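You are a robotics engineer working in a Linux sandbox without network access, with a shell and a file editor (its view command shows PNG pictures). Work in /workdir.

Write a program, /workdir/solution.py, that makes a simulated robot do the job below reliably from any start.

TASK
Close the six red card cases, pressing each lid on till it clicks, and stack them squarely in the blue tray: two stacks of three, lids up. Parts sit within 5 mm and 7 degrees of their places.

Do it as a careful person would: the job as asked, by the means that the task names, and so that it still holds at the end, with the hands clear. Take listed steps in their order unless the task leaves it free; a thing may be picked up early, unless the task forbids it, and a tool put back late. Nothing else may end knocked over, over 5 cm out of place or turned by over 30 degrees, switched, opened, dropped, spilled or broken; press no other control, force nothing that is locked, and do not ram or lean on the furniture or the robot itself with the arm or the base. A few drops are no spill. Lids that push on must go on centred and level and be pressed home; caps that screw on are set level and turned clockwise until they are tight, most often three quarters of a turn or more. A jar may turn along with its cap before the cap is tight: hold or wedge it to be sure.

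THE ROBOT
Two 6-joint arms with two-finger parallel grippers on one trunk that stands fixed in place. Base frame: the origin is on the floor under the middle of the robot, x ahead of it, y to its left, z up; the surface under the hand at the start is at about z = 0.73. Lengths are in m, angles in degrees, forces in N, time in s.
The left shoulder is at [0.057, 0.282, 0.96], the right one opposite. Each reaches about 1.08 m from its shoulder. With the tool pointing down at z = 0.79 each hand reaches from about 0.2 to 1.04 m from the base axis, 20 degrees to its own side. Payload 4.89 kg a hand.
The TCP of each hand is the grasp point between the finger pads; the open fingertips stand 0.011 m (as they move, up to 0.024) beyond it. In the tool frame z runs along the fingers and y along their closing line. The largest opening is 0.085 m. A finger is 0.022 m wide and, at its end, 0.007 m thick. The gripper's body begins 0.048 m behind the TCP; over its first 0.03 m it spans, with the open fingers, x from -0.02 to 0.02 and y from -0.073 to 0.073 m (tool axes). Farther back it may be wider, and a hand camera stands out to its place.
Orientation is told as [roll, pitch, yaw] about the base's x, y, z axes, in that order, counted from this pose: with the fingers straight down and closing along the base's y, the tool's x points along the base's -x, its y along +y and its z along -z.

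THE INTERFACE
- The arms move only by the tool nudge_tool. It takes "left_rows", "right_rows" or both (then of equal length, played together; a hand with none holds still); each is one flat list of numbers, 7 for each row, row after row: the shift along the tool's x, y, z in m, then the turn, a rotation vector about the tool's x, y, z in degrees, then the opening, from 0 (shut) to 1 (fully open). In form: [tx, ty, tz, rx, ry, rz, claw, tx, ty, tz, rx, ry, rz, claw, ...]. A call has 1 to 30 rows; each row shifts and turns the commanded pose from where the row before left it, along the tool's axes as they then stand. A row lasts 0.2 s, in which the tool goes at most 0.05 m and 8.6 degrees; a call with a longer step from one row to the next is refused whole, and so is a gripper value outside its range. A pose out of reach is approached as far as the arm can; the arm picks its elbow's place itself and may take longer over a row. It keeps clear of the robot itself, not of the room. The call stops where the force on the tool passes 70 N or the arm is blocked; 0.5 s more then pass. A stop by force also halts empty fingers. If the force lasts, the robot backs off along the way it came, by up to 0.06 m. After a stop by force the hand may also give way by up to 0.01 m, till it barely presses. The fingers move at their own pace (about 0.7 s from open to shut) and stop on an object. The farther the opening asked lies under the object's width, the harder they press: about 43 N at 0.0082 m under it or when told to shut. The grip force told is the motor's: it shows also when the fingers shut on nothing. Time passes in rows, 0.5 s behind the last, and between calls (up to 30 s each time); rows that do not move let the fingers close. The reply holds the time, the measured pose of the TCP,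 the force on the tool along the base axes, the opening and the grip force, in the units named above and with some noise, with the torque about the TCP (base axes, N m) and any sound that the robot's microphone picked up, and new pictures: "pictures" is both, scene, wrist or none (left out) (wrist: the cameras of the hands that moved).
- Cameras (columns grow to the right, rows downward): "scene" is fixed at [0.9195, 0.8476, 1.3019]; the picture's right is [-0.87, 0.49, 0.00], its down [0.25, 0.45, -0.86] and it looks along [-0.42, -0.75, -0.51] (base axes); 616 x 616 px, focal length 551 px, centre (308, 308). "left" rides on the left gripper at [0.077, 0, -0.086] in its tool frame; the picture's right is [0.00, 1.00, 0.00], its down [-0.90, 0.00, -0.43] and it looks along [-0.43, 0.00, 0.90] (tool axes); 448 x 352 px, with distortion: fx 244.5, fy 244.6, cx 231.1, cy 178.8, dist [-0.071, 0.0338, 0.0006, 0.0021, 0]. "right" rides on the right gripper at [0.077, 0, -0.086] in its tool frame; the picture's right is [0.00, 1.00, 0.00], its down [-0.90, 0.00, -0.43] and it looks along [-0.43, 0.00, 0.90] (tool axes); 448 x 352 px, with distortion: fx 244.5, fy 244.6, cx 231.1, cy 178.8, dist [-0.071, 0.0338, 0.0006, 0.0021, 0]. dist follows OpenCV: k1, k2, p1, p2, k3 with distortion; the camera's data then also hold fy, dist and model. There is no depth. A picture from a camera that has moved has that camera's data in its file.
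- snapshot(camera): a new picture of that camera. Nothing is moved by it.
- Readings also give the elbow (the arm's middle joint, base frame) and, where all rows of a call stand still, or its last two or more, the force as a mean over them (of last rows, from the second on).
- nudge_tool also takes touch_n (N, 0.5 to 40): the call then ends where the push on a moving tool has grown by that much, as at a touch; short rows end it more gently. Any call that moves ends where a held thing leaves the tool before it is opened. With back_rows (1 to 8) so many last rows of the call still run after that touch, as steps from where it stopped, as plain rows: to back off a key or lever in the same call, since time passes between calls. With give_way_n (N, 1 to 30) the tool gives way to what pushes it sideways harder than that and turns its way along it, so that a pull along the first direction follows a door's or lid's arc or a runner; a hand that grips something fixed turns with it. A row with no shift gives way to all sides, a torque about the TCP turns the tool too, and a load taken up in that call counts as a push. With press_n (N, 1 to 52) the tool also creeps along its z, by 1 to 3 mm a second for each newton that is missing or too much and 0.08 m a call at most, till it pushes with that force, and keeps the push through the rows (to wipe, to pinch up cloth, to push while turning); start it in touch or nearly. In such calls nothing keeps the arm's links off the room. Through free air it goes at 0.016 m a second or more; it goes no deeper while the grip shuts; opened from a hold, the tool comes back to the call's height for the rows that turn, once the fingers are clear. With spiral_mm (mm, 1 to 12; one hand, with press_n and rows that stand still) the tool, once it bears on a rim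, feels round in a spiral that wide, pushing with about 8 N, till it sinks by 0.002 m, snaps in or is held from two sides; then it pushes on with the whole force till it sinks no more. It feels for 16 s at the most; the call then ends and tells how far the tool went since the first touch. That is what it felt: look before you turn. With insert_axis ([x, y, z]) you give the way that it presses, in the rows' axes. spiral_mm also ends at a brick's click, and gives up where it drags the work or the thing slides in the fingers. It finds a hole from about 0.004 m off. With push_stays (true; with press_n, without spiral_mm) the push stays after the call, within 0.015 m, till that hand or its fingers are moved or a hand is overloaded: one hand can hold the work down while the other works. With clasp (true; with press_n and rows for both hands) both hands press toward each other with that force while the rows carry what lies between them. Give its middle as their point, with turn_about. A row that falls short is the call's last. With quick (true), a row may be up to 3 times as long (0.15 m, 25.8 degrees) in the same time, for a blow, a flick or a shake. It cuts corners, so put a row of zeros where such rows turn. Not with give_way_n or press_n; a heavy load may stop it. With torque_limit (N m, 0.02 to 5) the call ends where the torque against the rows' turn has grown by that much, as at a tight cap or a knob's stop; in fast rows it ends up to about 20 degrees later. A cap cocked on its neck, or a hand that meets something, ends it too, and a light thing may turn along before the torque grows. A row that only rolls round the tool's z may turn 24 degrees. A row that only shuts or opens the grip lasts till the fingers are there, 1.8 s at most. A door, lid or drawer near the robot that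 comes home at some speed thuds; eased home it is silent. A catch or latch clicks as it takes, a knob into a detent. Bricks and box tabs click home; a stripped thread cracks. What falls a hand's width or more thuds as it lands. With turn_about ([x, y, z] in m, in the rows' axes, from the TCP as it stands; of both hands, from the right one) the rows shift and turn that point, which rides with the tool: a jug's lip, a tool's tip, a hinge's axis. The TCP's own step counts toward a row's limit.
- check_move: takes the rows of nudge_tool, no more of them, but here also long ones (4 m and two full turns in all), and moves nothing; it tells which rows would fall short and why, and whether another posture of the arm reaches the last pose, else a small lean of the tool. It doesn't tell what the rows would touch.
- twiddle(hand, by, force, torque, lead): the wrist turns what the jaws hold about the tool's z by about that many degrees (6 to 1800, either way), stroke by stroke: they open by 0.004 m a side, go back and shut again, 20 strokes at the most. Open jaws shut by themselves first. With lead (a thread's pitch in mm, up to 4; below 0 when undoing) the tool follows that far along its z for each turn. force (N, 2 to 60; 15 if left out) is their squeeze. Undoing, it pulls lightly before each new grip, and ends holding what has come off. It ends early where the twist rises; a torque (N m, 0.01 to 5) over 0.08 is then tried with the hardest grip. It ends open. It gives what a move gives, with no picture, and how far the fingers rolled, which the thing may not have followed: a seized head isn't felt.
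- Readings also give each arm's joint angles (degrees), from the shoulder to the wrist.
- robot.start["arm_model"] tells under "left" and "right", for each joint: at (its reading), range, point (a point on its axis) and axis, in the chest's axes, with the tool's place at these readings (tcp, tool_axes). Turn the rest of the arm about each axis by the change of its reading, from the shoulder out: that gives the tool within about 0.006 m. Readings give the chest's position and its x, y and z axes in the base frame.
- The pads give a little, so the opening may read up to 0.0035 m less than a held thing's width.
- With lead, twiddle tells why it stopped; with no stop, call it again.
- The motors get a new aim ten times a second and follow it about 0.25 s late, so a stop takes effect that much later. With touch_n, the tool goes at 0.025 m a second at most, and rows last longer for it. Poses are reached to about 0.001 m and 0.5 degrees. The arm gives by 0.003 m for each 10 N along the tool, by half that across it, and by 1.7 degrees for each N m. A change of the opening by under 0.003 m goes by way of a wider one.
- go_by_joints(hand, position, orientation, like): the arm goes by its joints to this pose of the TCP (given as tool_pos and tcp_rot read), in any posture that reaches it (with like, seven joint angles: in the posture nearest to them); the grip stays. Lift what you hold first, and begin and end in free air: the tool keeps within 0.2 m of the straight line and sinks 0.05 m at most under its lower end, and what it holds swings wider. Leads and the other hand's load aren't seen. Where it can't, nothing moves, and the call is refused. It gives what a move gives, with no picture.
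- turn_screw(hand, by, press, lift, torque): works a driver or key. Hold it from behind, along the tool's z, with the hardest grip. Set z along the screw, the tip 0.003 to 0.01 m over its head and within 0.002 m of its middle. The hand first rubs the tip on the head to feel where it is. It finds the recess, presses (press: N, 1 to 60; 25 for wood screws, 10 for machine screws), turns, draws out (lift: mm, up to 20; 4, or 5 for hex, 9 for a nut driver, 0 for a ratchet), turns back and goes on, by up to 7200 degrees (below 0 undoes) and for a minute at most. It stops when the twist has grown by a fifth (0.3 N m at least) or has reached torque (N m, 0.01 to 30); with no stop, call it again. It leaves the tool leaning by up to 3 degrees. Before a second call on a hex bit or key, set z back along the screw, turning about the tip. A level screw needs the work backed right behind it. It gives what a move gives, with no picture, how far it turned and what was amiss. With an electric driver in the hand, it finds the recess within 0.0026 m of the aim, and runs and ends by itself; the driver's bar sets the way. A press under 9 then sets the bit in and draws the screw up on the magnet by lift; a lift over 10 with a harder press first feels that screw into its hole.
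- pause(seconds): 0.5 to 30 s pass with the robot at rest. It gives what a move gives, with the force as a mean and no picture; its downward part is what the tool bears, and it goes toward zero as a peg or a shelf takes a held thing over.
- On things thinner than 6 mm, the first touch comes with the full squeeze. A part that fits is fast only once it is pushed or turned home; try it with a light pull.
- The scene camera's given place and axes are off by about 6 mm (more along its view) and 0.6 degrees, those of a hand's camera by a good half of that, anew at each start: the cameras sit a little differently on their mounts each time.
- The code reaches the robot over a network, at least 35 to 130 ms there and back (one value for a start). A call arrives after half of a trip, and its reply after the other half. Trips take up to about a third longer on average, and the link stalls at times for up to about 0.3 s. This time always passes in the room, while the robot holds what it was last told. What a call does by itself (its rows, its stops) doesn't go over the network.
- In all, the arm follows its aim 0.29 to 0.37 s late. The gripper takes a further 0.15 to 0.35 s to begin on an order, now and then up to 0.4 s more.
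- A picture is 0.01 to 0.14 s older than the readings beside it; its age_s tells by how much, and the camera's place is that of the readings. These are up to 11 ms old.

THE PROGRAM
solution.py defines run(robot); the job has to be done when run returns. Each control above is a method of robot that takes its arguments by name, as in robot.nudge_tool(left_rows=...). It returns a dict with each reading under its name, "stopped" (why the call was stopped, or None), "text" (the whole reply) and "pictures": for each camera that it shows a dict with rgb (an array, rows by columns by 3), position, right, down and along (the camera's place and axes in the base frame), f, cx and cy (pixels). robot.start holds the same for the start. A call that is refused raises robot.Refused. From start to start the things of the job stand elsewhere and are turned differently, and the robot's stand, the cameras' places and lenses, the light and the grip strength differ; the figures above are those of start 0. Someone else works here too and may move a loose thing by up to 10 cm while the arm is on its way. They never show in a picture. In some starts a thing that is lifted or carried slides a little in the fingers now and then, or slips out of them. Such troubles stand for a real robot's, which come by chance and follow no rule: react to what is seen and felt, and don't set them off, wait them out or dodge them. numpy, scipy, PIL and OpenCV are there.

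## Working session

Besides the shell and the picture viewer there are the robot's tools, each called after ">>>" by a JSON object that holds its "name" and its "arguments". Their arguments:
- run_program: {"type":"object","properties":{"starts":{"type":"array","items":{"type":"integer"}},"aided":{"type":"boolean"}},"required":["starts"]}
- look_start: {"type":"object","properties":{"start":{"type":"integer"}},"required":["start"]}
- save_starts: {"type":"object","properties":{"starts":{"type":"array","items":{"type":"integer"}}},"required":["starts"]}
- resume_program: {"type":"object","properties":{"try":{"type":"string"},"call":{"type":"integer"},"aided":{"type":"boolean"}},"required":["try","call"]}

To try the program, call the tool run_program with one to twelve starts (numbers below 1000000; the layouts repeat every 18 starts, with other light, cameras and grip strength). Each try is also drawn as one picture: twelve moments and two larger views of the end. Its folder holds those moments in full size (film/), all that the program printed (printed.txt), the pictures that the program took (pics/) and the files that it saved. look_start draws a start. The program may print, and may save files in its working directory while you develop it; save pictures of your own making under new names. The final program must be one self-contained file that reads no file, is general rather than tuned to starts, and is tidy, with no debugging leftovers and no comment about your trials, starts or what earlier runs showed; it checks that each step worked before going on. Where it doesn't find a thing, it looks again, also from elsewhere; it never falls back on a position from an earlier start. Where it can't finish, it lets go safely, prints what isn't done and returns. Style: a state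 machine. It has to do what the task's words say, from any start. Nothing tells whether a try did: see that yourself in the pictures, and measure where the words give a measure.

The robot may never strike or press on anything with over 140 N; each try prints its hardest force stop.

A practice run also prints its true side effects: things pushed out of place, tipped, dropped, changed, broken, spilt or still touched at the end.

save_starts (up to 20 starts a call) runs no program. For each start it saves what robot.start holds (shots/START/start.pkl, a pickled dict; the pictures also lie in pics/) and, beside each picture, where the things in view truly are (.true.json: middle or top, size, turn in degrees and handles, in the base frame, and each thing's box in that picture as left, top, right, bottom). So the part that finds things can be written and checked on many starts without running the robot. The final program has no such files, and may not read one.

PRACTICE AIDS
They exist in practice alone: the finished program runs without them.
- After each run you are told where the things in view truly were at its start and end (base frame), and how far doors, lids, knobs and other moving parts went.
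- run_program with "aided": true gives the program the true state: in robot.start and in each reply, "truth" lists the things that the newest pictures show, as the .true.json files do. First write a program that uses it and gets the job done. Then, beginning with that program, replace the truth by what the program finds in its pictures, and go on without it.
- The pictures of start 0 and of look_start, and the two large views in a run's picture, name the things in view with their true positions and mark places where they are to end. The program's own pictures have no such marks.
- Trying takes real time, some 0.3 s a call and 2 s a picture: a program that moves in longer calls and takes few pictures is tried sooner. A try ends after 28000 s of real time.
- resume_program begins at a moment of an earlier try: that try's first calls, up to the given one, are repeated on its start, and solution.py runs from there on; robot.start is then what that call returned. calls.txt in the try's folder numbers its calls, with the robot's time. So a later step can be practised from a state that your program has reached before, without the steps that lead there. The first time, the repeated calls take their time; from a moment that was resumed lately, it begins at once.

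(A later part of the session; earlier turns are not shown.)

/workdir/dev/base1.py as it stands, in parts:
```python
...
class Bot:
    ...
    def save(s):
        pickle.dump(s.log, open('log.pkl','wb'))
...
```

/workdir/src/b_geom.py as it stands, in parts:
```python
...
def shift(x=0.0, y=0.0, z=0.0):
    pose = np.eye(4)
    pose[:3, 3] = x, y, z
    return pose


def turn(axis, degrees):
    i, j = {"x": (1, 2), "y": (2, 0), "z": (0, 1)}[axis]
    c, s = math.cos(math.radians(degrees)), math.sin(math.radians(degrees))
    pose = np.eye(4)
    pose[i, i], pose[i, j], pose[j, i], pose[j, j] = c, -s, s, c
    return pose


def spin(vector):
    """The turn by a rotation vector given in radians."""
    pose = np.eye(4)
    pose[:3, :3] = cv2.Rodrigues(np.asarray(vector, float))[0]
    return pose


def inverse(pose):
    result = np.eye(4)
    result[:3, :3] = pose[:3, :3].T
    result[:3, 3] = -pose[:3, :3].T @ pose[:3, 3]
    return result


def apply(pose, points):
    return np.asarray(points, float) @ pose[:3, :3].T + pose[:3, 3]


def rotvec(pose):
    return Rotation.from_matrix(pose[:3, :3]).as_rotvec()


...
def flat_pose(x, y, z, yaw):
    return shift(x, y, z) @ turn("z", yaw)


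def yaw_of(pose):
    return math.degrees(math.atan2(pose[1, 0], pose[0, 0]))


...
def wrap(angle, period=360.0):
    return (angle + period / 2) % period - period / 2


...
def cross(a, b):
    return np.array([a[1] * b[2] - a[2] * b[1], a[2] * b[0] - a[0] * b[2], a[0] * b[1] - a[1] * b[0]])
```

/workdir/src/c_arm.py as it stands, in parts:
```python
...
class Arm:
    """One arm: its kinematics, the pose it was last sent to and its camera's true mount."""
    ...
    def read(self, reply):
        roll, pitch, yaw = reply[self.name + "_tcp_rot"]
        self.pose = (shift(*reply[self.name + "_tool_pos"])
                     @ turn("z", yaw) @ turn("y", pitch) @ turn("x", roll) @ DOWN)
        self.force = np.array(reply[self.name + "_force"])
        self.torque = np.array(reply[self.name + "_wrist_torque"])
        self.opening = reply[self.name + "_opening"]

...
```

View /workdir/w.png

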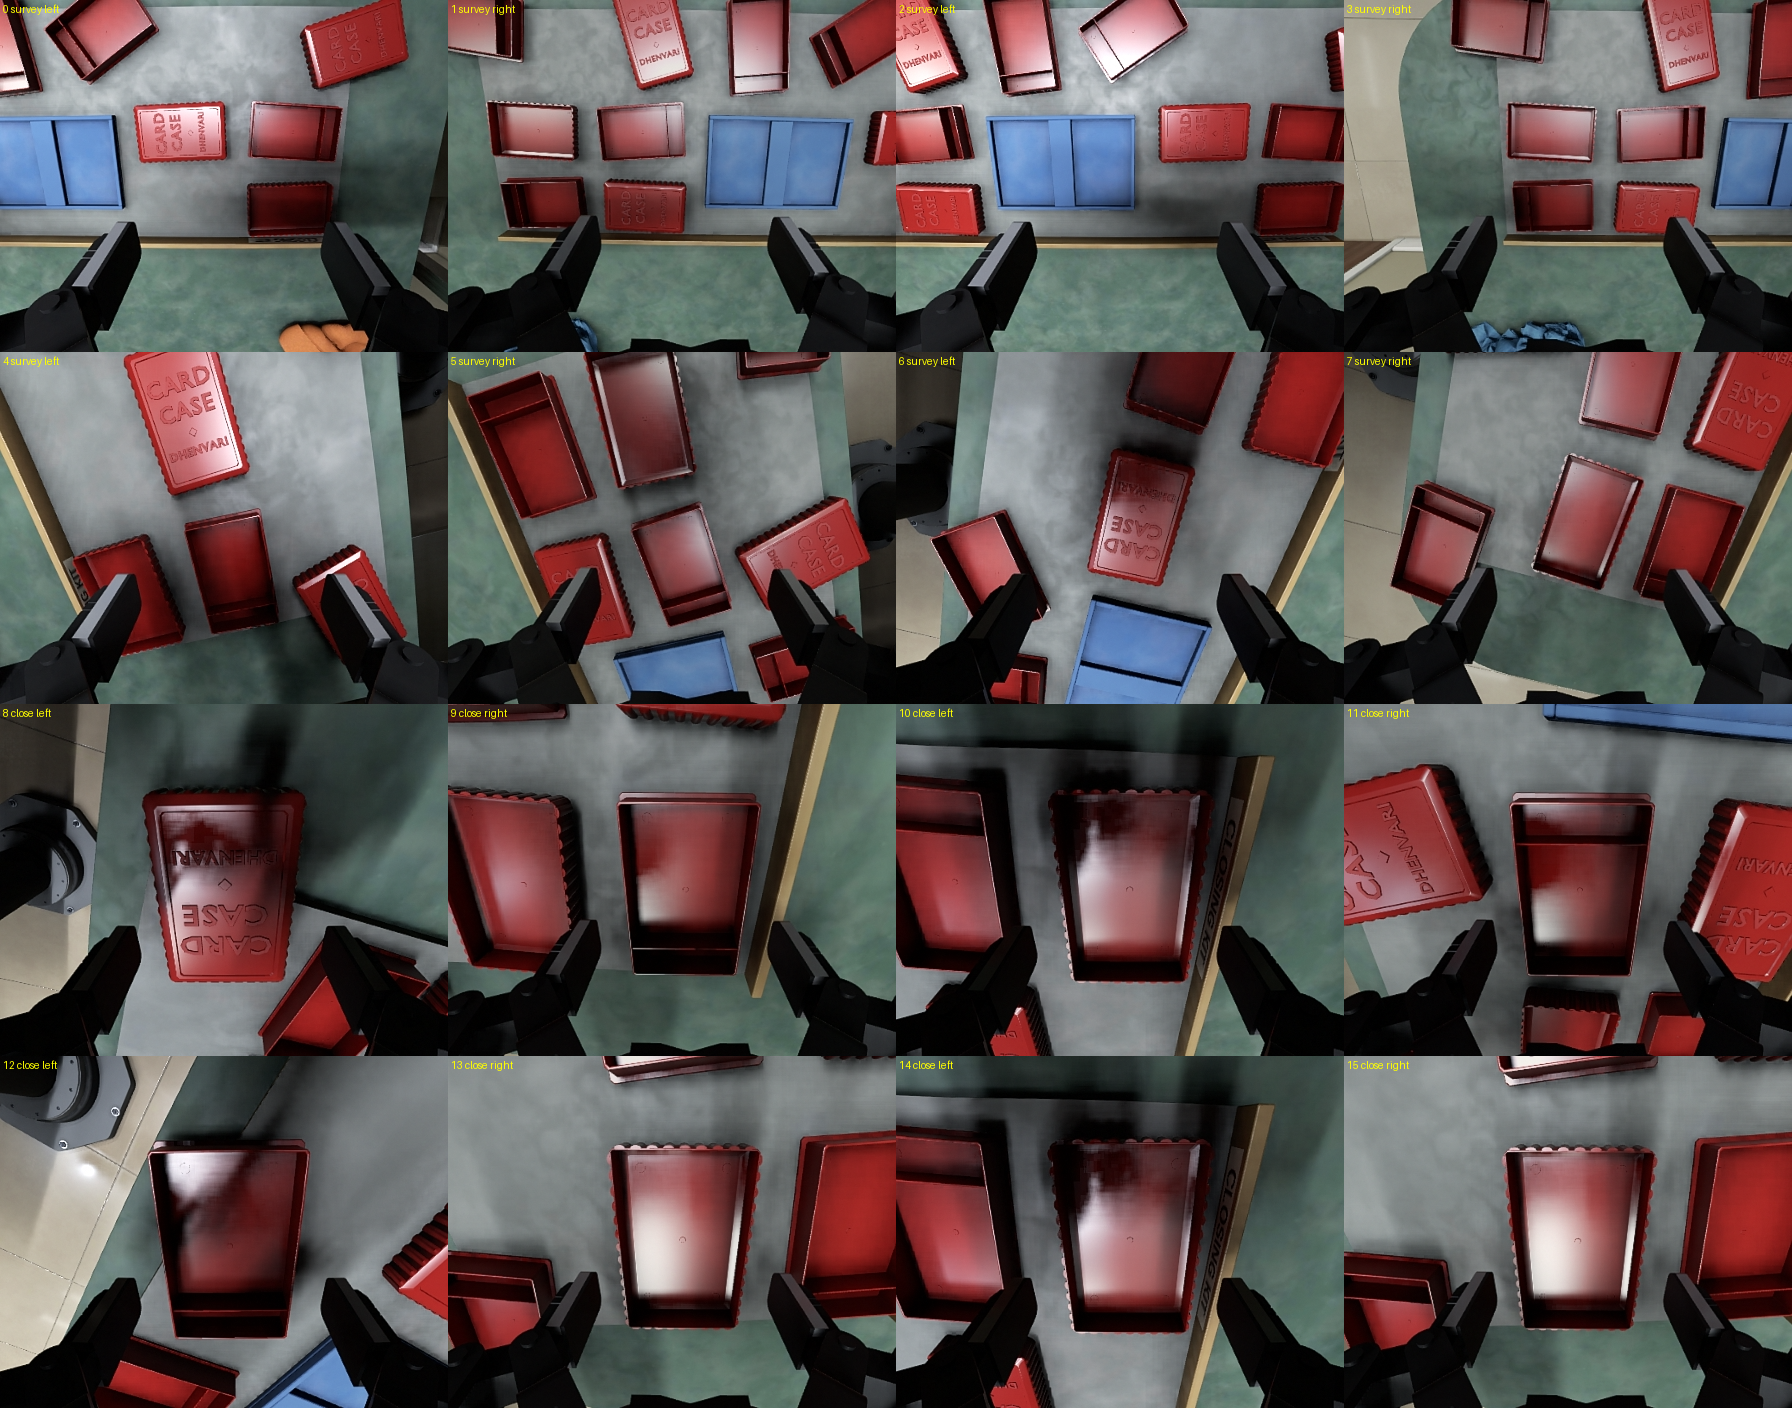

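```bash
cd /workdir; cat > dev/mont3.py <<'EOF'
import pickle,sys,numpy as np
from PIL import Image, ImageDraw
runs=[19,20,21,22,23,24,26]
W=Image.new('RGB',(448*4,352*4))
k=0
for r in runs:
    L=pickle.load(open(f'runs/007_start{r}/log.pkl','rb'))['log']
    for i in ([0,9] if r%2 else [1,8]):
        im=Image.fromarray(L[i]['pic']['rgb']); ImageDraw.Draw(im).text((3,3),f"{r} {i}",fill=(255,255,0))
        W.paste(im,(448*(k%4),352*(k//4))); k+=1
W.save('w.png')
EOF
python3 dev/mont3.py; python3 - <<'EOF'
import pickle
D=pickle.load(open('/workdir/runs/007_start18/log.pkl','rb'))
p=D['log'][0]['pic']
print({k:(v if k!='rgb' else v.shape) for k,v in p.items()})
print(D['start'].keys())
print({k:(v if k!='rgb' else v.shape) for k,v in D['start']['pictures']['scene'].items()})
EOF
```

```text
{'position': array([0.6779, 0.2777, 1.1111]), 'right': array([-0.0012,  1.    ,  0.001 ]), 'down': array([0.9691, 0.001 , 0.2469]), 'along': array([ 0.2469,  0.0013, -0.9691]), 'f': 244.5, 'cx': 231.1, 'cy': 178.8, 'fy': 244.6, 'dist': array([-0.071 ,  0.0338,  0.0006,  0.0021,  0.    ]), 'model': 'radial', 'age_s': 0.036, 'rgb': (352, 448, 3)}
dict_keys(['stopped', 'text', 'time', 'left_tool_pos', 'left_tcp_rot', 'left_force', 'left_wrist_torque', 'left_opening', 'left_gripper_force', 'left_joint angles', 'left_elbow', 'right_tool_pos', 'right_tcp_rot', 'right_force', 'right_wrist_torque', 'right_opening', 'right_gripper_force', 'right_joint angles', 'right_elbow', 'chest position', 'chest axes', 'truth', 'pictures', 'arm_model'])
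{'position': array([ 0.23  , -0.8505,  1.2242]), 'right': array([ 0.8819, -0.4714,  0.    ]), 'down': array([-0.2002, -0.3746, -0.9053]), 'along': array([ 0.4268,  0.7984, -0.4247]), 'f': 565.8, 'cx': 308.0, 'cy': 308.0, 'age_s': 0.042, 'rgb': (616, 616, 3)}
```

View /workdir/w.png

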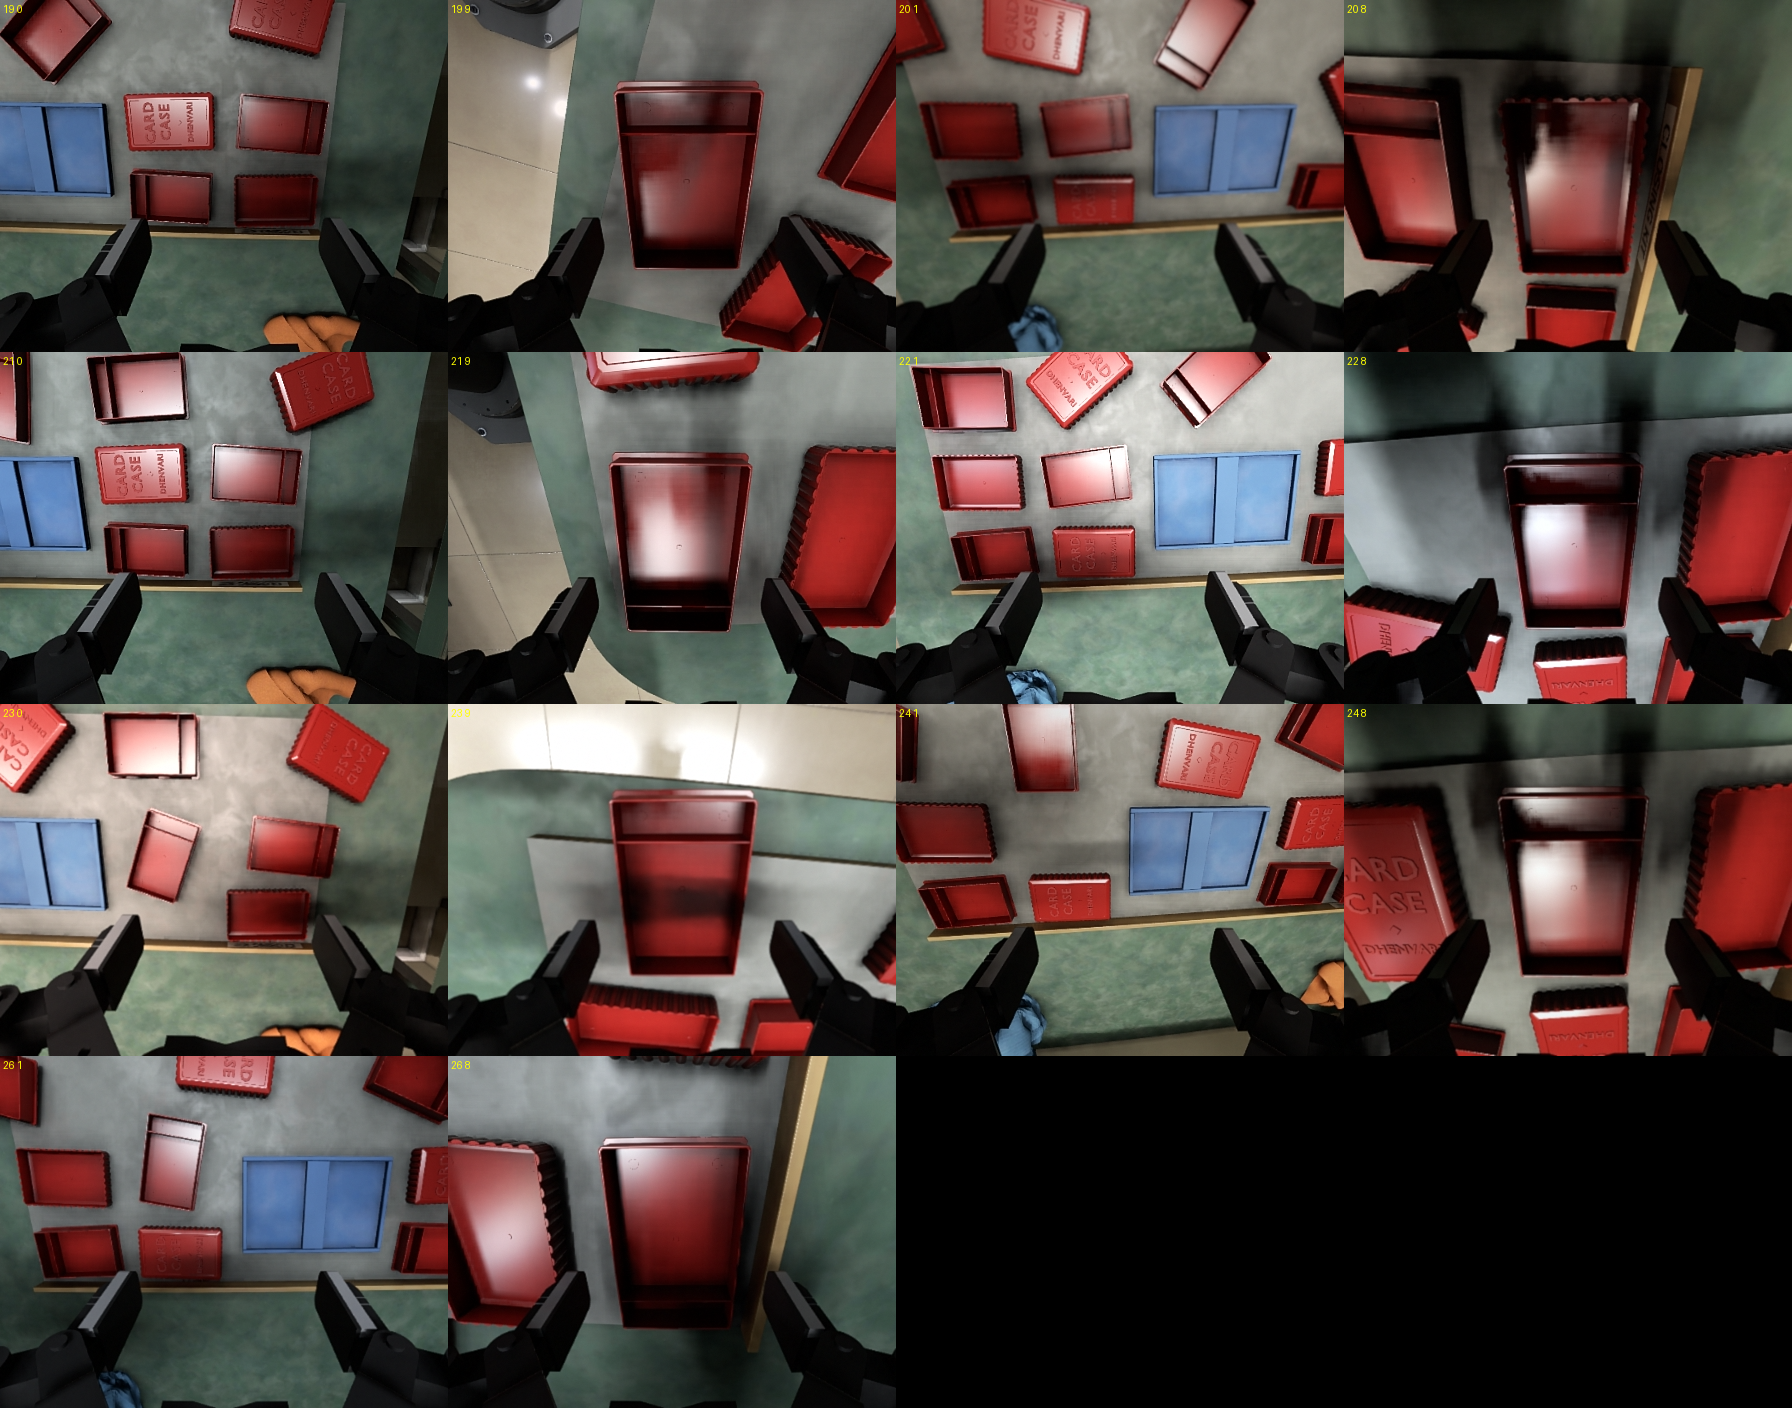

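```bash
cd /workdir; cat > dev/seg.py <<'EOF'
import pickle,sys,numpy as np,cv2
from PIL import Image, ImageDraw
sel=[(18,10),(20,1),(20,8),(22,1),(23,0),(24,8)]
rows=[]
for r,i in sel:
    p=pickle.load(open(f'runs/007_start{r}/log.pkl','rb'))['log'][i]['pic']
    im=cv2.GaussianBlur(p['rgb'].astype(np.float32),(0,0),0.7)
    R,G,B=im.transpose(2,0,1)
    ex=R-np.maximum(G,B)-1.5*np.maximum(G-B,0)
    ratio=ex/(R+12)
    m=(ratio>0.16).astype(np.uint8)
    a=np.clip(np.sqrt(np.clip(R-G,0,None))*22,0,255).astype(np.uint8)
    rows.append(np.vstack([p['rgb'],cv2.cvtColor(a,8),cv2.cvtColor(np.clip(ratio*300+30,0,255).astype(np.uint8),8)*np.array([1,1,0],np.uint8)+m[...,None]*np.array([0,0,255],np.uint8)]))
W=np.vstack([np.hstack(rows[:3]),np.hstack(rows[3:])])
Image.fromarray(np.hstack(rows[:4])).save('w.png')
EOF
python3 dev/seg.py
```

```text
(no output)
```

View /workdir/w.png

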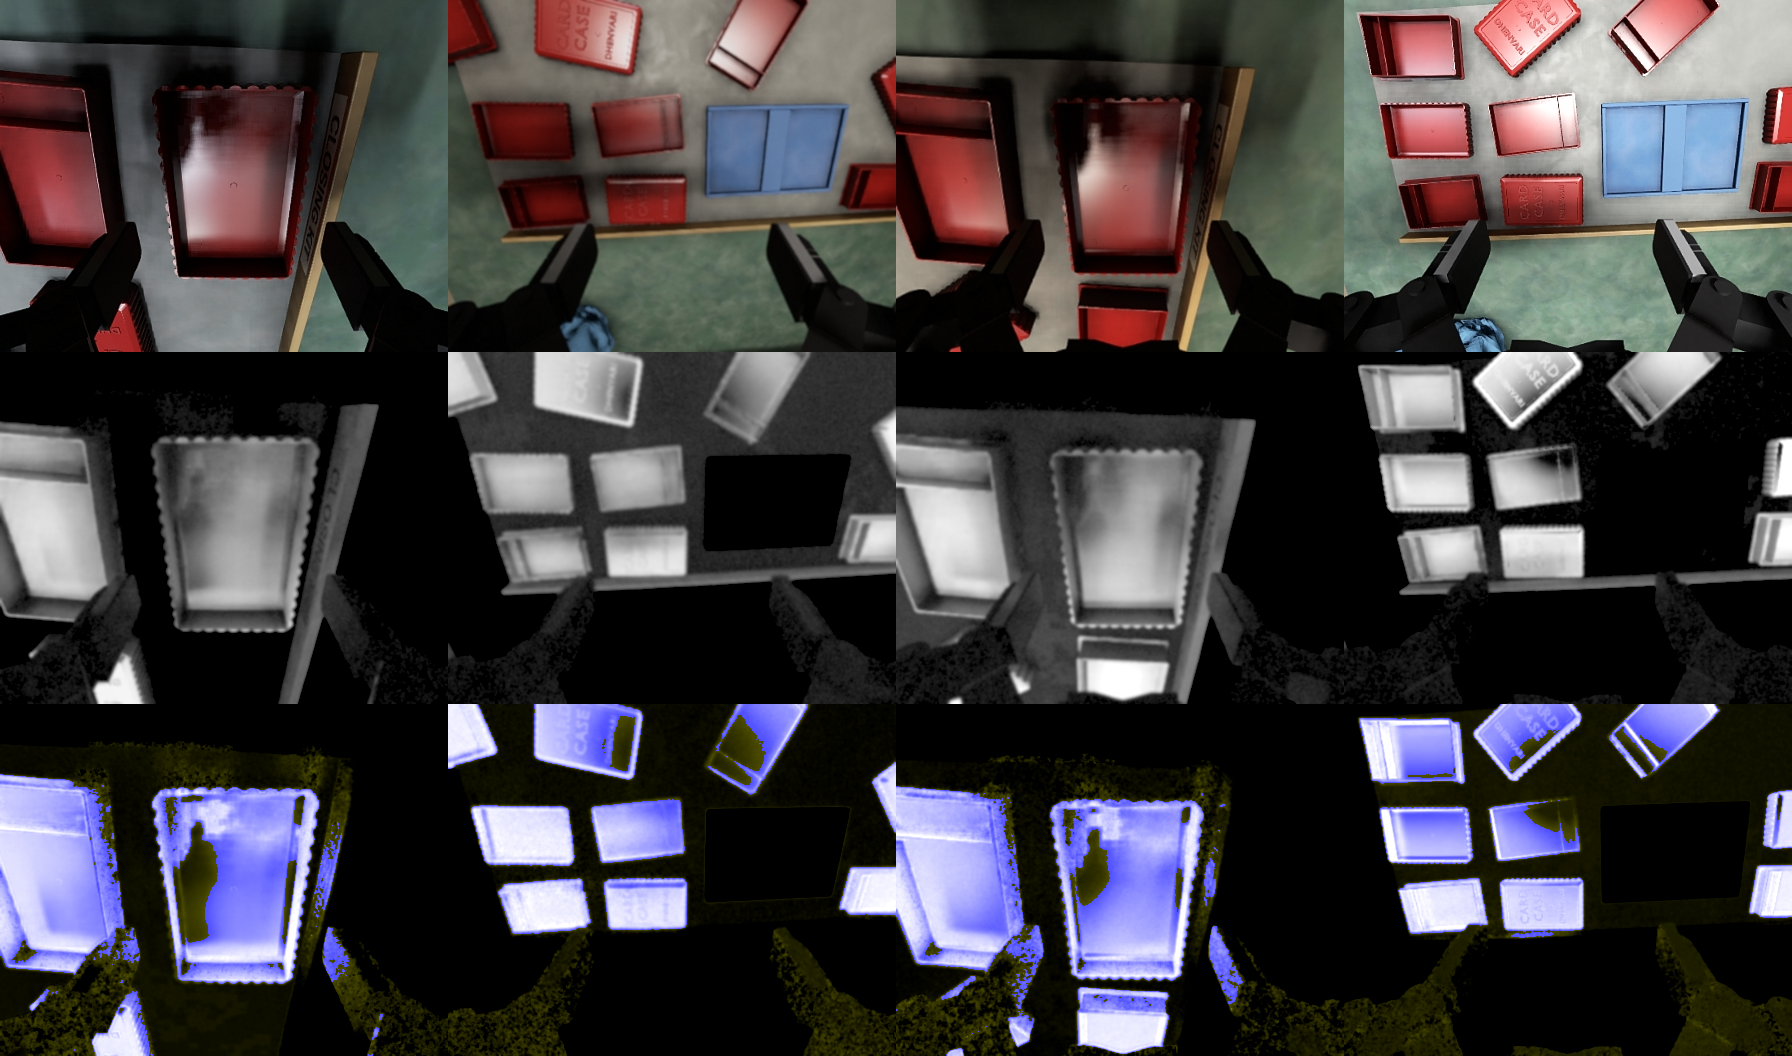

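```bash
cd /workdir; cat > src/d_things.py <<'EOF'

# ------------------------------------------------------------------------------ things

TABLE_Z, BOARD_Z = 0.730, 0.742
HALF = np.array([0.0625, 0.040])    # half the length and width of a base, a lid or a case
HEIGHT = 0.022


@dataclass(frozen=True, eq=False)
class Kind:
    """A sort of thing.  Its outline is a pile of rectangles, each given as (inset, height)."""
    name: str
    colour: str
    half: np.ndarray
    profile: tuple

    @property
    def height(self):
        return self.profile[-1][1]


BASE = Kind("base", "red", HALF, ((0.0, 0.0), (0.0, 0.003), (0.0025, HEIGHT)))
LID = Kind("lid", "red", HALF, ((0.0, 0.0), (0.0, 0.018), (0.004, HEIGHT)))
UPTURNED = Kind("upturned lid", "red", HALF, ((0.004, 0.0), (0.0, 0.004), (0.0, HEIGHT)))
CASE = Kind("case", "red", HALF, ((0.0, 0.0), (0.0, 0.021), (0.004, 0.025)))
TRAY = Kind("tray", "blue", np.array([0.106, 0.0705]), ((0.0, 0.0), (0.0, 0.014)))


@dataclass(eq=False)
class Thing:
    """The pose is that of the middle of the underside, with x along the length and z up."""
    kind: Kind
    pose: np.ndarray
EOF
cat > src/e_vision.py <<'EOF'

# ------------------------------------------------------------------------------ vision

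# Where the open fingers and the gripper's body may be in a hand camera's picture.
GRIPPER = np.array([(0, 352), (0, 290), (70, 258), (110, 206), (168, 206), (168, 268), (140, 334),
                    (325, 334), (300, 268), (300, 206), (356, 206), (400, 262), (448, 280), (448, 352)])


class Picture:
    """A hand camera's picture, rid of its distortion and split into the colours that matter."""

    def __init__(self, shot, arm):
        self.arm = arm
        self.lens = np.array([[shot["f"], 0, shot["cx"]], [0, shot.get("fy", shot["f"]), shot["cy"]], [0, 0, 1]])
        u, _, v = np.linalg.svd(np.column_stack([shot["right"], shot["down"], shot["along"]]))
        self.given = shift(*shot["position"])
        self.given[:3, :3] = u @ v
        rgb = cv2.undistort(np.asarray(shot["rgb"], np.float32), self.lens, np.asarray(shot.get("dist", [0.0] * 5)))
        self.rgb = cv2.GaussianBlur(rgb, (0, 0), 0.6)
        red, green, blue = cv2.split(self.rgb)
        redness = red - np.maximum(green, blue) - 1.5 * np.maximum(green - blue, 0)
        self.chroma = {"red": red - green, "blue": blue - red}
        self.mask = {"red": np.float32(redness > 6 + 0.1 * red),
                     "blue": np.float32((blue - red > 6 + 0.18 * blue) & (blue > green))}
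        self.clear = np.zeros(red.shape, np.float32)
        self.clear[3:-3, 3:-3] = 1
        cv2.fillPoly(self.clear, [GRIPPER], 0)

    @property
    def pose(self):
        return self.given @ self.arm.mount

    def project(self, points):
        local = apply(inverse(self.pose), points) @ self.lens.T
        return local[..., :2] / np.maximum(local[..., 2:], 1e-3)

    @staticmethod
    def sample(layer, pixels):
        flat = np.float32(pixels).reshape(-1, pixels.shape[-2], 2)
        values = cv2.remap(layer, flat, None, cv2.INTER_LINEAR)
        return values.reshape(pixels.shape[:-1] + layer.shape[2:])

    def outline(self, thing):
        """Points on the thing's silhouette, in its own frame, and the way each side runs."""
        eye = apply(inverse(thing.pose), self.pose[:3, 3])
        inset, height = np.array(thing.kind.profile).T
        points, runs = [], []
        for axis, sign in itertools.product((0, 1), (-1, 1)):
            out = thing.kind.half[axis] - inset
            edge = np.argmax((out - sign * eye[axis]) / np.maximum(eye[2] - height, 1e-3))
            reach = thing.kind.half[1 - axis] - 0.009
            side = np.zeros((24, 3))
            side[:, axis], side[:, 2] = sign * out[edge], height[edge]
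            side[:, 1 - axis] = np.linspace(-reach, reach, len(side))
            points.append(side)
            runs.append(np.tile(np.eye(3)[1 - axis] * sign * (1 - 2 * axis), (len(side), 1)))
        return np.vstack(points), np.vstack(runs)

    def edges(self, thing, reach):
        """Looks for the thing's silhouette within reach of where its pose puts it."""
        points, runs = self.outline(thing)
        pixels = self.project(apply(thing.pose, points))
        along = self.project(apply(thing.pose, points + 0.001 * runs)) - pixels
        normals = along[:, ::-1] * [-1, 1] / np.maximum(np.linalg.norm(along, axis=1), 1e-9)[:, None]
        scale = self.lens[0, 0] / np.linalg.norm(thing.pose[:3, 3] - self.pose[:3, 3])
        count = int(2 * max(2.0, reach * scale))
        steps = np.arange(-count - 7, count + 8) / 2
        rays = pixels[:, None] + steps[None, :, None] * normals[:, None]
        chroma = self.sample(self.chroma[thing.kind.colour], rays)
        mask = self.sample(self.mask[thing.kind.colour], rays)
        clear = self.sample(self.clear, rays)

        def at(values, offset):
            return values[:, 7 + offset:values.shape[1] - 7 + offset]

        drops = chroma[:, :-2] - chroma[:, 2:]
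        drop, before, after = drops[:, 6:-6], drops[:, 5:-7], drops[:, 7:-5]
        border = (at(mask, -2) > 0.5) & (at(mask, 7) < 0.5) & (drop >= before) & (drop >= after) & (drop > 2)
        score = border * np.sqrt(np.abs(drop)) / (1 + (steps[7:-7] / count) ** 2 * 4)
        rows, best = np.arange(len(points)), score.argmax(axis=1)
        bend = np.minimum((before - 2 * drop + after)[rows, best], -1e-6)
        offset = steps[7 + best] + np.clip((before - after)[rows, best] / bend / 4, -0.25, 0.25)
        visible = (at(clear, -4) > 0.9) & (at(clear, 7) > 0.9)
        found = (score[rows, best] > 0) & visible[rows, best]
        place = np.sum(pixels * normals, axis=1) + offset
        return Edges(self, thing, points[found], normals[found], place[found], int(visible[:, count].sum()))


@dataclass
class Edges:
    """Silhouette points found in one picture: each fixes one pixel coordinate along its normal."""
    picture: Picture
    thing: Thing
    points: np.ndarray
    normals: np.ndarray
    places: np.ndarray
    expected: int

    def misfit(self):
        """The misses in pixels, and how they change with the thing's pose and the camera's mount."""
        relative = inverse(self.picture.pose) @ self.thing.pose
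        local = apply(relative, self.points)
        pixels = self.picture.project(apply(self.thing.pose, self.points))
        across = self.normals * np.diag(self.picture.lens)[:2] / local[:, 2:]
        slope = np.column_stack([across, -np.sum(across * local[:, :2], axis=1) / local[:, 2]])
        own = slope @ relative[:3, :3]
        return (np.sum(pixels * self.normals, axis=1) - self.places,
                np.hstack([own, np.cross(self.points, own)]), -np.hstack([slope, np.cross(local, slope)]))


def spread(level, vertical, tilt, yaw):
    """How far a pose may be off, as the six standard deviations of its shift and turn."""
    return np.array([level, level, vertical, *np.radians([tilt, tilt, yaw])])


def difference(pose, prior):
    error = inverse(prior) @ pose
    return np.concatenate([error[:3, 3], rotvec(error)])


def fit(things, pictures, spreads, reaches, arms=()):
    """Moves the things (and the arms' camera mounts) till their silhouettes match the pictures.

    Returns for each thing the number of points that match and the number that should show."""
    priors = [thing.pose for thing in things] + [np.eye(4)] * len(arms)
    weights = np.concatenate(list(spreads) + [spread(0.003, 0.004, 0.4, 0.4)] * len(arms)) ** -2.0
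    slot = {owner: np.arange(6) + 6 * i for i, owner in enumerate([*things, *arms])}
    for reach in reaches:
        found = [picture.edges(thing, reach) for thing in things for picture in pictures]
        for softness in (reach * 500 + 0.5, reach * 200 + 0.5, 0.7):
            poses = [thing.pose for thing in things] + [arm.mount for arm in arms]
            matrix = np.diag(weights)
            vector = weights * np.concatenate([difference(*pair) for pair in zip(poses, priors)])
            for edges in found:
                if len(edges.points) < 8:
                    continue
                miss, slopes, by_mount = edges.misfit()
                index = slot[edges.thing]
                if edges.picture.arm in arms:
                    slopes, index = np.hstack([slopes, by_mount]), np.concatenate([index, slot[edges.picture.arm]])
                weighted = slopes.T / (1 + (miss / softness) ** 2) / 1.5 ** 2
                matrix[np.ix_(index, index)] += weighted @ slopes
                vector[index] += weighted @ miss
            steps = -np.linalg.solve(matrix, vector).reshape(-1, 6)
            moves = [shift(*step[:3]) @ spin(step[3:]) for step in steps]
            for thing, move in zip(things, moves):
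                thing.pose = thing.pose @ move
            for arm, move in zip(arms, moves[len(things):]):
                arm.mount = arm.mount @ move
    fit.found = found
    return [(sum(int(np.sum(np.abs(e.misfit()[0]) < 1.5)) for e in found if e.thing is thing),
             sum(e.expected for e in found if e.thing is thing)) for thing in things]


def find_rectangles(pictures, kind, centre, size, limit):
    """Lays the pictures on the board and picks out up to limit rectangles of this kind's colour."""
    cell = 0.004
    xs, ys = (np.arange(-size / 2, size / 2, cell) + middle for middle in centre)
    grid = np.dstack([*np.meshgrid(xs, ys), np.full((len(ys), len(xs)), BOARD_Z + kind.height * 0.6)])
    colour, seen = np.zeros(grid.shape[:2]), np.zeros(grid.shape[:2])
    for picture in pictures:
        pixels = picture.project(grid)
        sight = grid - picture.pose[:3, 3]
        weight = picture.sample(picture.clear, pixels) * (sight[..., 2] ** 2 / np.sum(sight ** 2, axis=2)) ** 2
        colour += weight * picture.sample(filled(picture.mask[kind.colour]), pixels)
        seen += weight
    evidence = np.float32((2 * colour - seen) / (seen + 0.02))
    span = np.arange(-int(kind.half[0] * 1.4 / cell), int(kind.half[0] * 1.4 / cell) + 1) * cell
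    dx, dy = np.meshgrid(span, span)
    yaws = np.arange(0, 180, 5)
    stencils = []
    for yaw in np.radians(yaws):
        beyond = np.maximum(np.abs(dx * np.cos(yaw) + dy * np.sin(yaw)) - kind.half[0],
                            np.abs(dy * np.cos(yaw) - dx * np.sin(yaw)) - kind.half[1])
        inside, ring = beyond < 0, (beyond > 0.003) & (beyond < 0.012)
        stencils.append(np.float32(0.7 * inside / inside.sum() - 0.3 * ring / ring.sum()))
    scores = np.array([cv2.filter2D(evidence, -1, s, borderType=cv2.BORDER_CONSTANT) for s in stencils])
    things = []
    while len(things) < limit and scores.max() > 0.45:
        which, row, column = np.unravel_index(scores.argmax(), scores.shape)
        things.append(Thing(kind, flat_pose(xs[column], ys[row], BOARD_Z, yaws[which])))
        things[-1].score = scores.max()
        local = np.abs(apply(inverse(things[-1].pose), grid)[..., :2])
        scores[:, np.all(local < kind.half + 0.6 * kind.half[1], axis=2)] = -1
    find_rectangles.evidence = evidence
    return things


def filled(mask):
    """The mask with the holes that glare leaves in it closed."""
    contours, _ = cv2.findContours(np.uint8(mask), cv2.RETR_EXTERNAL, cv2.CHAIN_APPROX_SIMPLE)
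    return cv2.drawContours(mask.copy(), contours, -1, 1, cv2.FILLED)
EOF
cat > dev/lib.py <<'EOF'
import glob,pickle,sys
src=''.join(open(f).read() for f in sorted(glob.glob('/workdir/src/*.py')))
exec(compile(src,'all','exec'))
RUNS=[18,19,20,21,22,23,24,26]
def load(r,pre='007'):
    D=pickle.load(open(f'/workdir/runs/{pre}_start{r}/log.pkl','rb'))
    arms={n:Arm(n,D['start']) for n in('left','right')}
    pics=[Picture(l['pic'],arms[l['hand']]) for l in D['log']]
    truth={}
    for l in D['log']:
        for t in l['truth']: truth[(t['name'],tuple(np.round(t['centre'],2)))]=t
    return D,arms,pics,list(truth.values())
def true_kind(t):
    if 'tray' in t['name']: return TRAY
    if 'base' in t['name']: return BASE
    if 'lid' in t['name']: return UPTURNED if t['tilt']>90 else LID
def nearest(truth,th):
    c=apply(th.pose,[0,0,th.kind.height/2])
    t=min([t for t in truth if true_kind(t)],key=lambda t:np.linalg.norm(c-t['centre']))
    return t,(c-t['centre'])*1000,wrap(yaw_of(th.pose)-t['yaw'],180)
EOF
cat > dev/v1.py <<'EOF'
exec(open('/workdir/dev/lib.py').read())
import time
ev=[]
for r in RUNS:
    D,arms,pics,truth=load(r)
    t0=time.time()
    tray=find_rectangles(pics[:4],TRAY,(0.75,0),1.3,2)
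    parts=find_rectangles(pics[:8],LID,tray[0].pose[:2,3],1.2,15)
    ev.append(find_rectangles.evidence)
    print(r,[round(t.score,2) for t in tray],[round(float(t.score),2) for t in parts],round(time.time()-t0,2))
    print('  ',[(int(np.linalg.norm(nearest(truth,p)[1])),int(nearest(truth,p)[2])) for p in tray[:1]+parts])
cv2.imwrite('/workdir/w.png',np.vstack([np.hstack(ev[:4]),np.hstack(ev[4:])])*127+128)
EOF
python3 dev/v1.py
```

```text
18 [np.float32(0.95)] [0.93, 0.92, 0.91, 0.91, 0.9, 0.9, 0.88, 0.84, 0.82, 0.8, 0.66, 0.61] 0.57
   [(1, 0), (4, 3), (2, -3), (3, -1), (3, -2), (4, -2), (4, 3), (4, -2), (10, 2), (5, 3), (0, -4), (8, 2), (4, -1)]
19 [np.float32(0.95)] [0.97, 0.95, 0.95, 0.92, 0.91, 0.89, 0.88, 0.87, 0.83, 0.81, 0.8, 0.77] 0.51
   [(2, 0), (2, -2), (1, 3), (4, 1), (2, -3), (5, 3), (6, 2), (6, -1), (6, 1), (2, -2), (3, 3), (7, -4), (4, -4)]
20 [np.float32(0.97)] [0.96, 0.96, 0.93, 0.93, 0.92, 0.91, 0.89, 0.87, 0.84, 0.83, 0.82, 0.53] 0.53
   [(2, 0), (4, 3), (1, -2), (2, 2), (3, 3), (2, 3), (1, -2), (5, -3), (5, 3), (2, 1), (1, 2), (5, -4), (4, 0)]
21 [np.float32(0.93)] [0.94, 0.93, 0.93, 0.92, 0.91, 0.89, 0.89, 0.87, 0.87, 0.86, 0.81, 0.71] 0.56
   [(6, 0), (2, -2), (1, -3), (5, -2), (5, -3), (3, 3), (5, 3), (3, 3), (5, 3), (3, 3), (3, -3), (4, -3), (10, 1)]
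22 [np.float32(0.94)] [0.95, 0.93, 0.91, 0.91, 0.9, 0.9, 0.88, 0.86, 0.81, 0.78, 0.72, 0.53] 0.57
   [(0, 0), (3, 3), (3, 2), (4, 3), (2, 0), (0, 3), (4, -2), (2, -3), (1, 3), (3, 3), (1, -2), (1, -4), (11, -5)]
23 [np.float32(0.96)] [0.92, 0.89, 0.88, 0.88, 0.88, 0.87, 0.86, 0.78, 0.75, 0.6, 0.58, 0.58] 0.58
   [(4, 0), (6, -2), (5, 0), (5, -1), (2, -3), (4, 3), (3, 3), (1, 3), (5, 1), (3, 0), (5, 0), (5, 3), (5, 0)]
24 [np.float32(0.96)] [0.96, 0.92, 0.91, 0.9, 0.88, 0.87, 0.85, 0.85, 0.83, 0.82, 0.6, 0.59] 0.65
   [(2, 0), (3, -2), (4, 3), (5, 3), (1, -2), (0, -3), (3, 3), (0, -2), (2, 3), (6, 2), (2, -3), (6, -2), (2, 1)]
26 [np.float32(0.93)] [0.95, 0.92, 0.91, 0.91, 0.9, 0.89, 0.87, 0.81, 0.81, 0.8, 0.54] 0.6
   [(4, 0), (4, -2), (2, -2), (0, 2), (4, 1), (3, 0), (6, -2), (5, 3), (4, 2), (4, -2), (6, -2), (5, 2)][ WARN:0@5.823] global loadsave.cpp:1063 imwrite_ Unsupported depth image for selected encoder is fallbacked to CV_8U.
```

View /workdir/w.png

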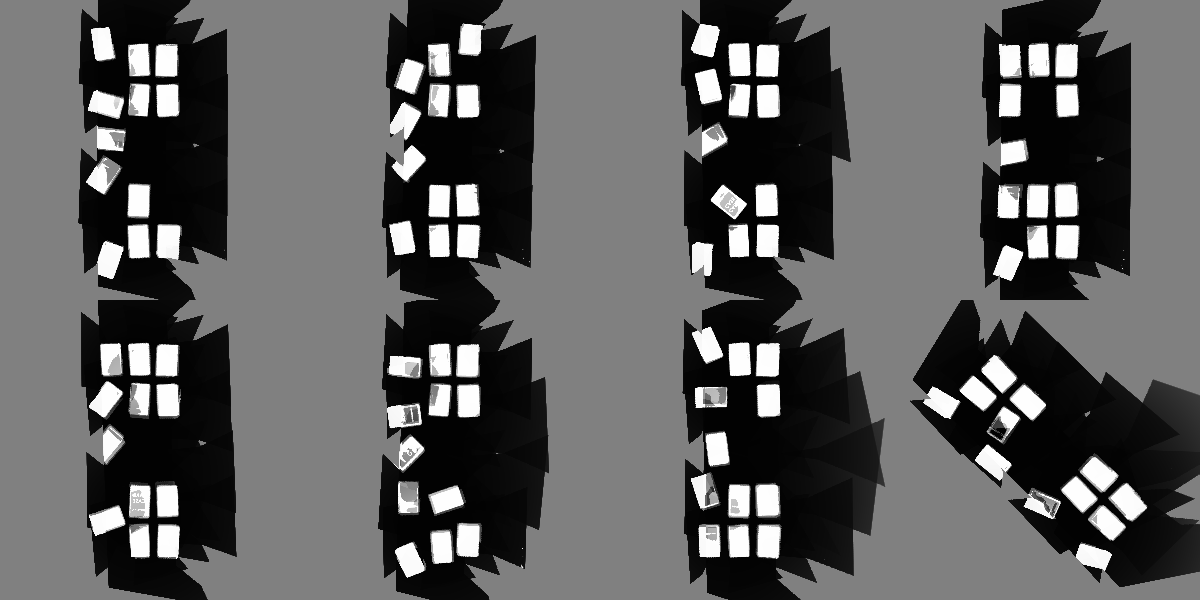

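```bash
cd /workdir; cat > dev/v2.py <<'EOF'
exec(open('/workdir/dev/lib.py').read())
rows=[]
for r,i in [(26,0),(26,2),(24,1),(24,3),(23,1),(22,1),(18,2),(26,5)]:
    D,arms,pics,truth=load(r)
    p=pics[i]; R,G,B=cv2.split(p.rgb)
    mx=p.rgb.max(2); mn=p.rgb.min(2)
    grey=(mx-mn<0.15*mx)&(mx>60)&(p.clear>0)
    w=np.median(p.rgb[grey]/p.rgb[grey].mean(1,keepdims=True),0)
    print(r,i,w.round(3),np.percentile(G[grey],[10,50,90,99]).round())
    R,G,B=cv2.split(np.float32(p.rgb/w))
    ex=R-np.maximum(G,B)-1.5*np.maximum(G-B,0)
    rows.append(np.vstack([p.rgb,np.dstack([np.clip(ex*8+60,0,255)]*3)]))
cv2.imwrite('/workdir/w.png',np.uint8(np.vstack([np.hstack(rows[:4]),np.hstack(rows[4:])]))[...,::-1])
EOF
python3 dev/v2.py
```

```text
26 0 [0.975 1.009 1.015] [ 92. 117. 141. 195.]
26 2 [0.974 1.009 1.015] [ 86. 112. 142. 189.]
24 1 [1.043 1.017 0.94 ] [ 89. 126. 156. 210.]
24 3 [1.032 1.015 0.948] [101. 162. 184. 247.]
23 1 [0.998 1.01  0.99 ] [117. 166. 208. 249.]
22 1 [1.008 1.009 0.982] [131. 182. 214. 251.]
18 2 [0.968 1.006 1.025] [ 87. 147. 189. 250.]
26 5 [0.971 1.013 1.015] [ 80. 133. 155. 223.]
```

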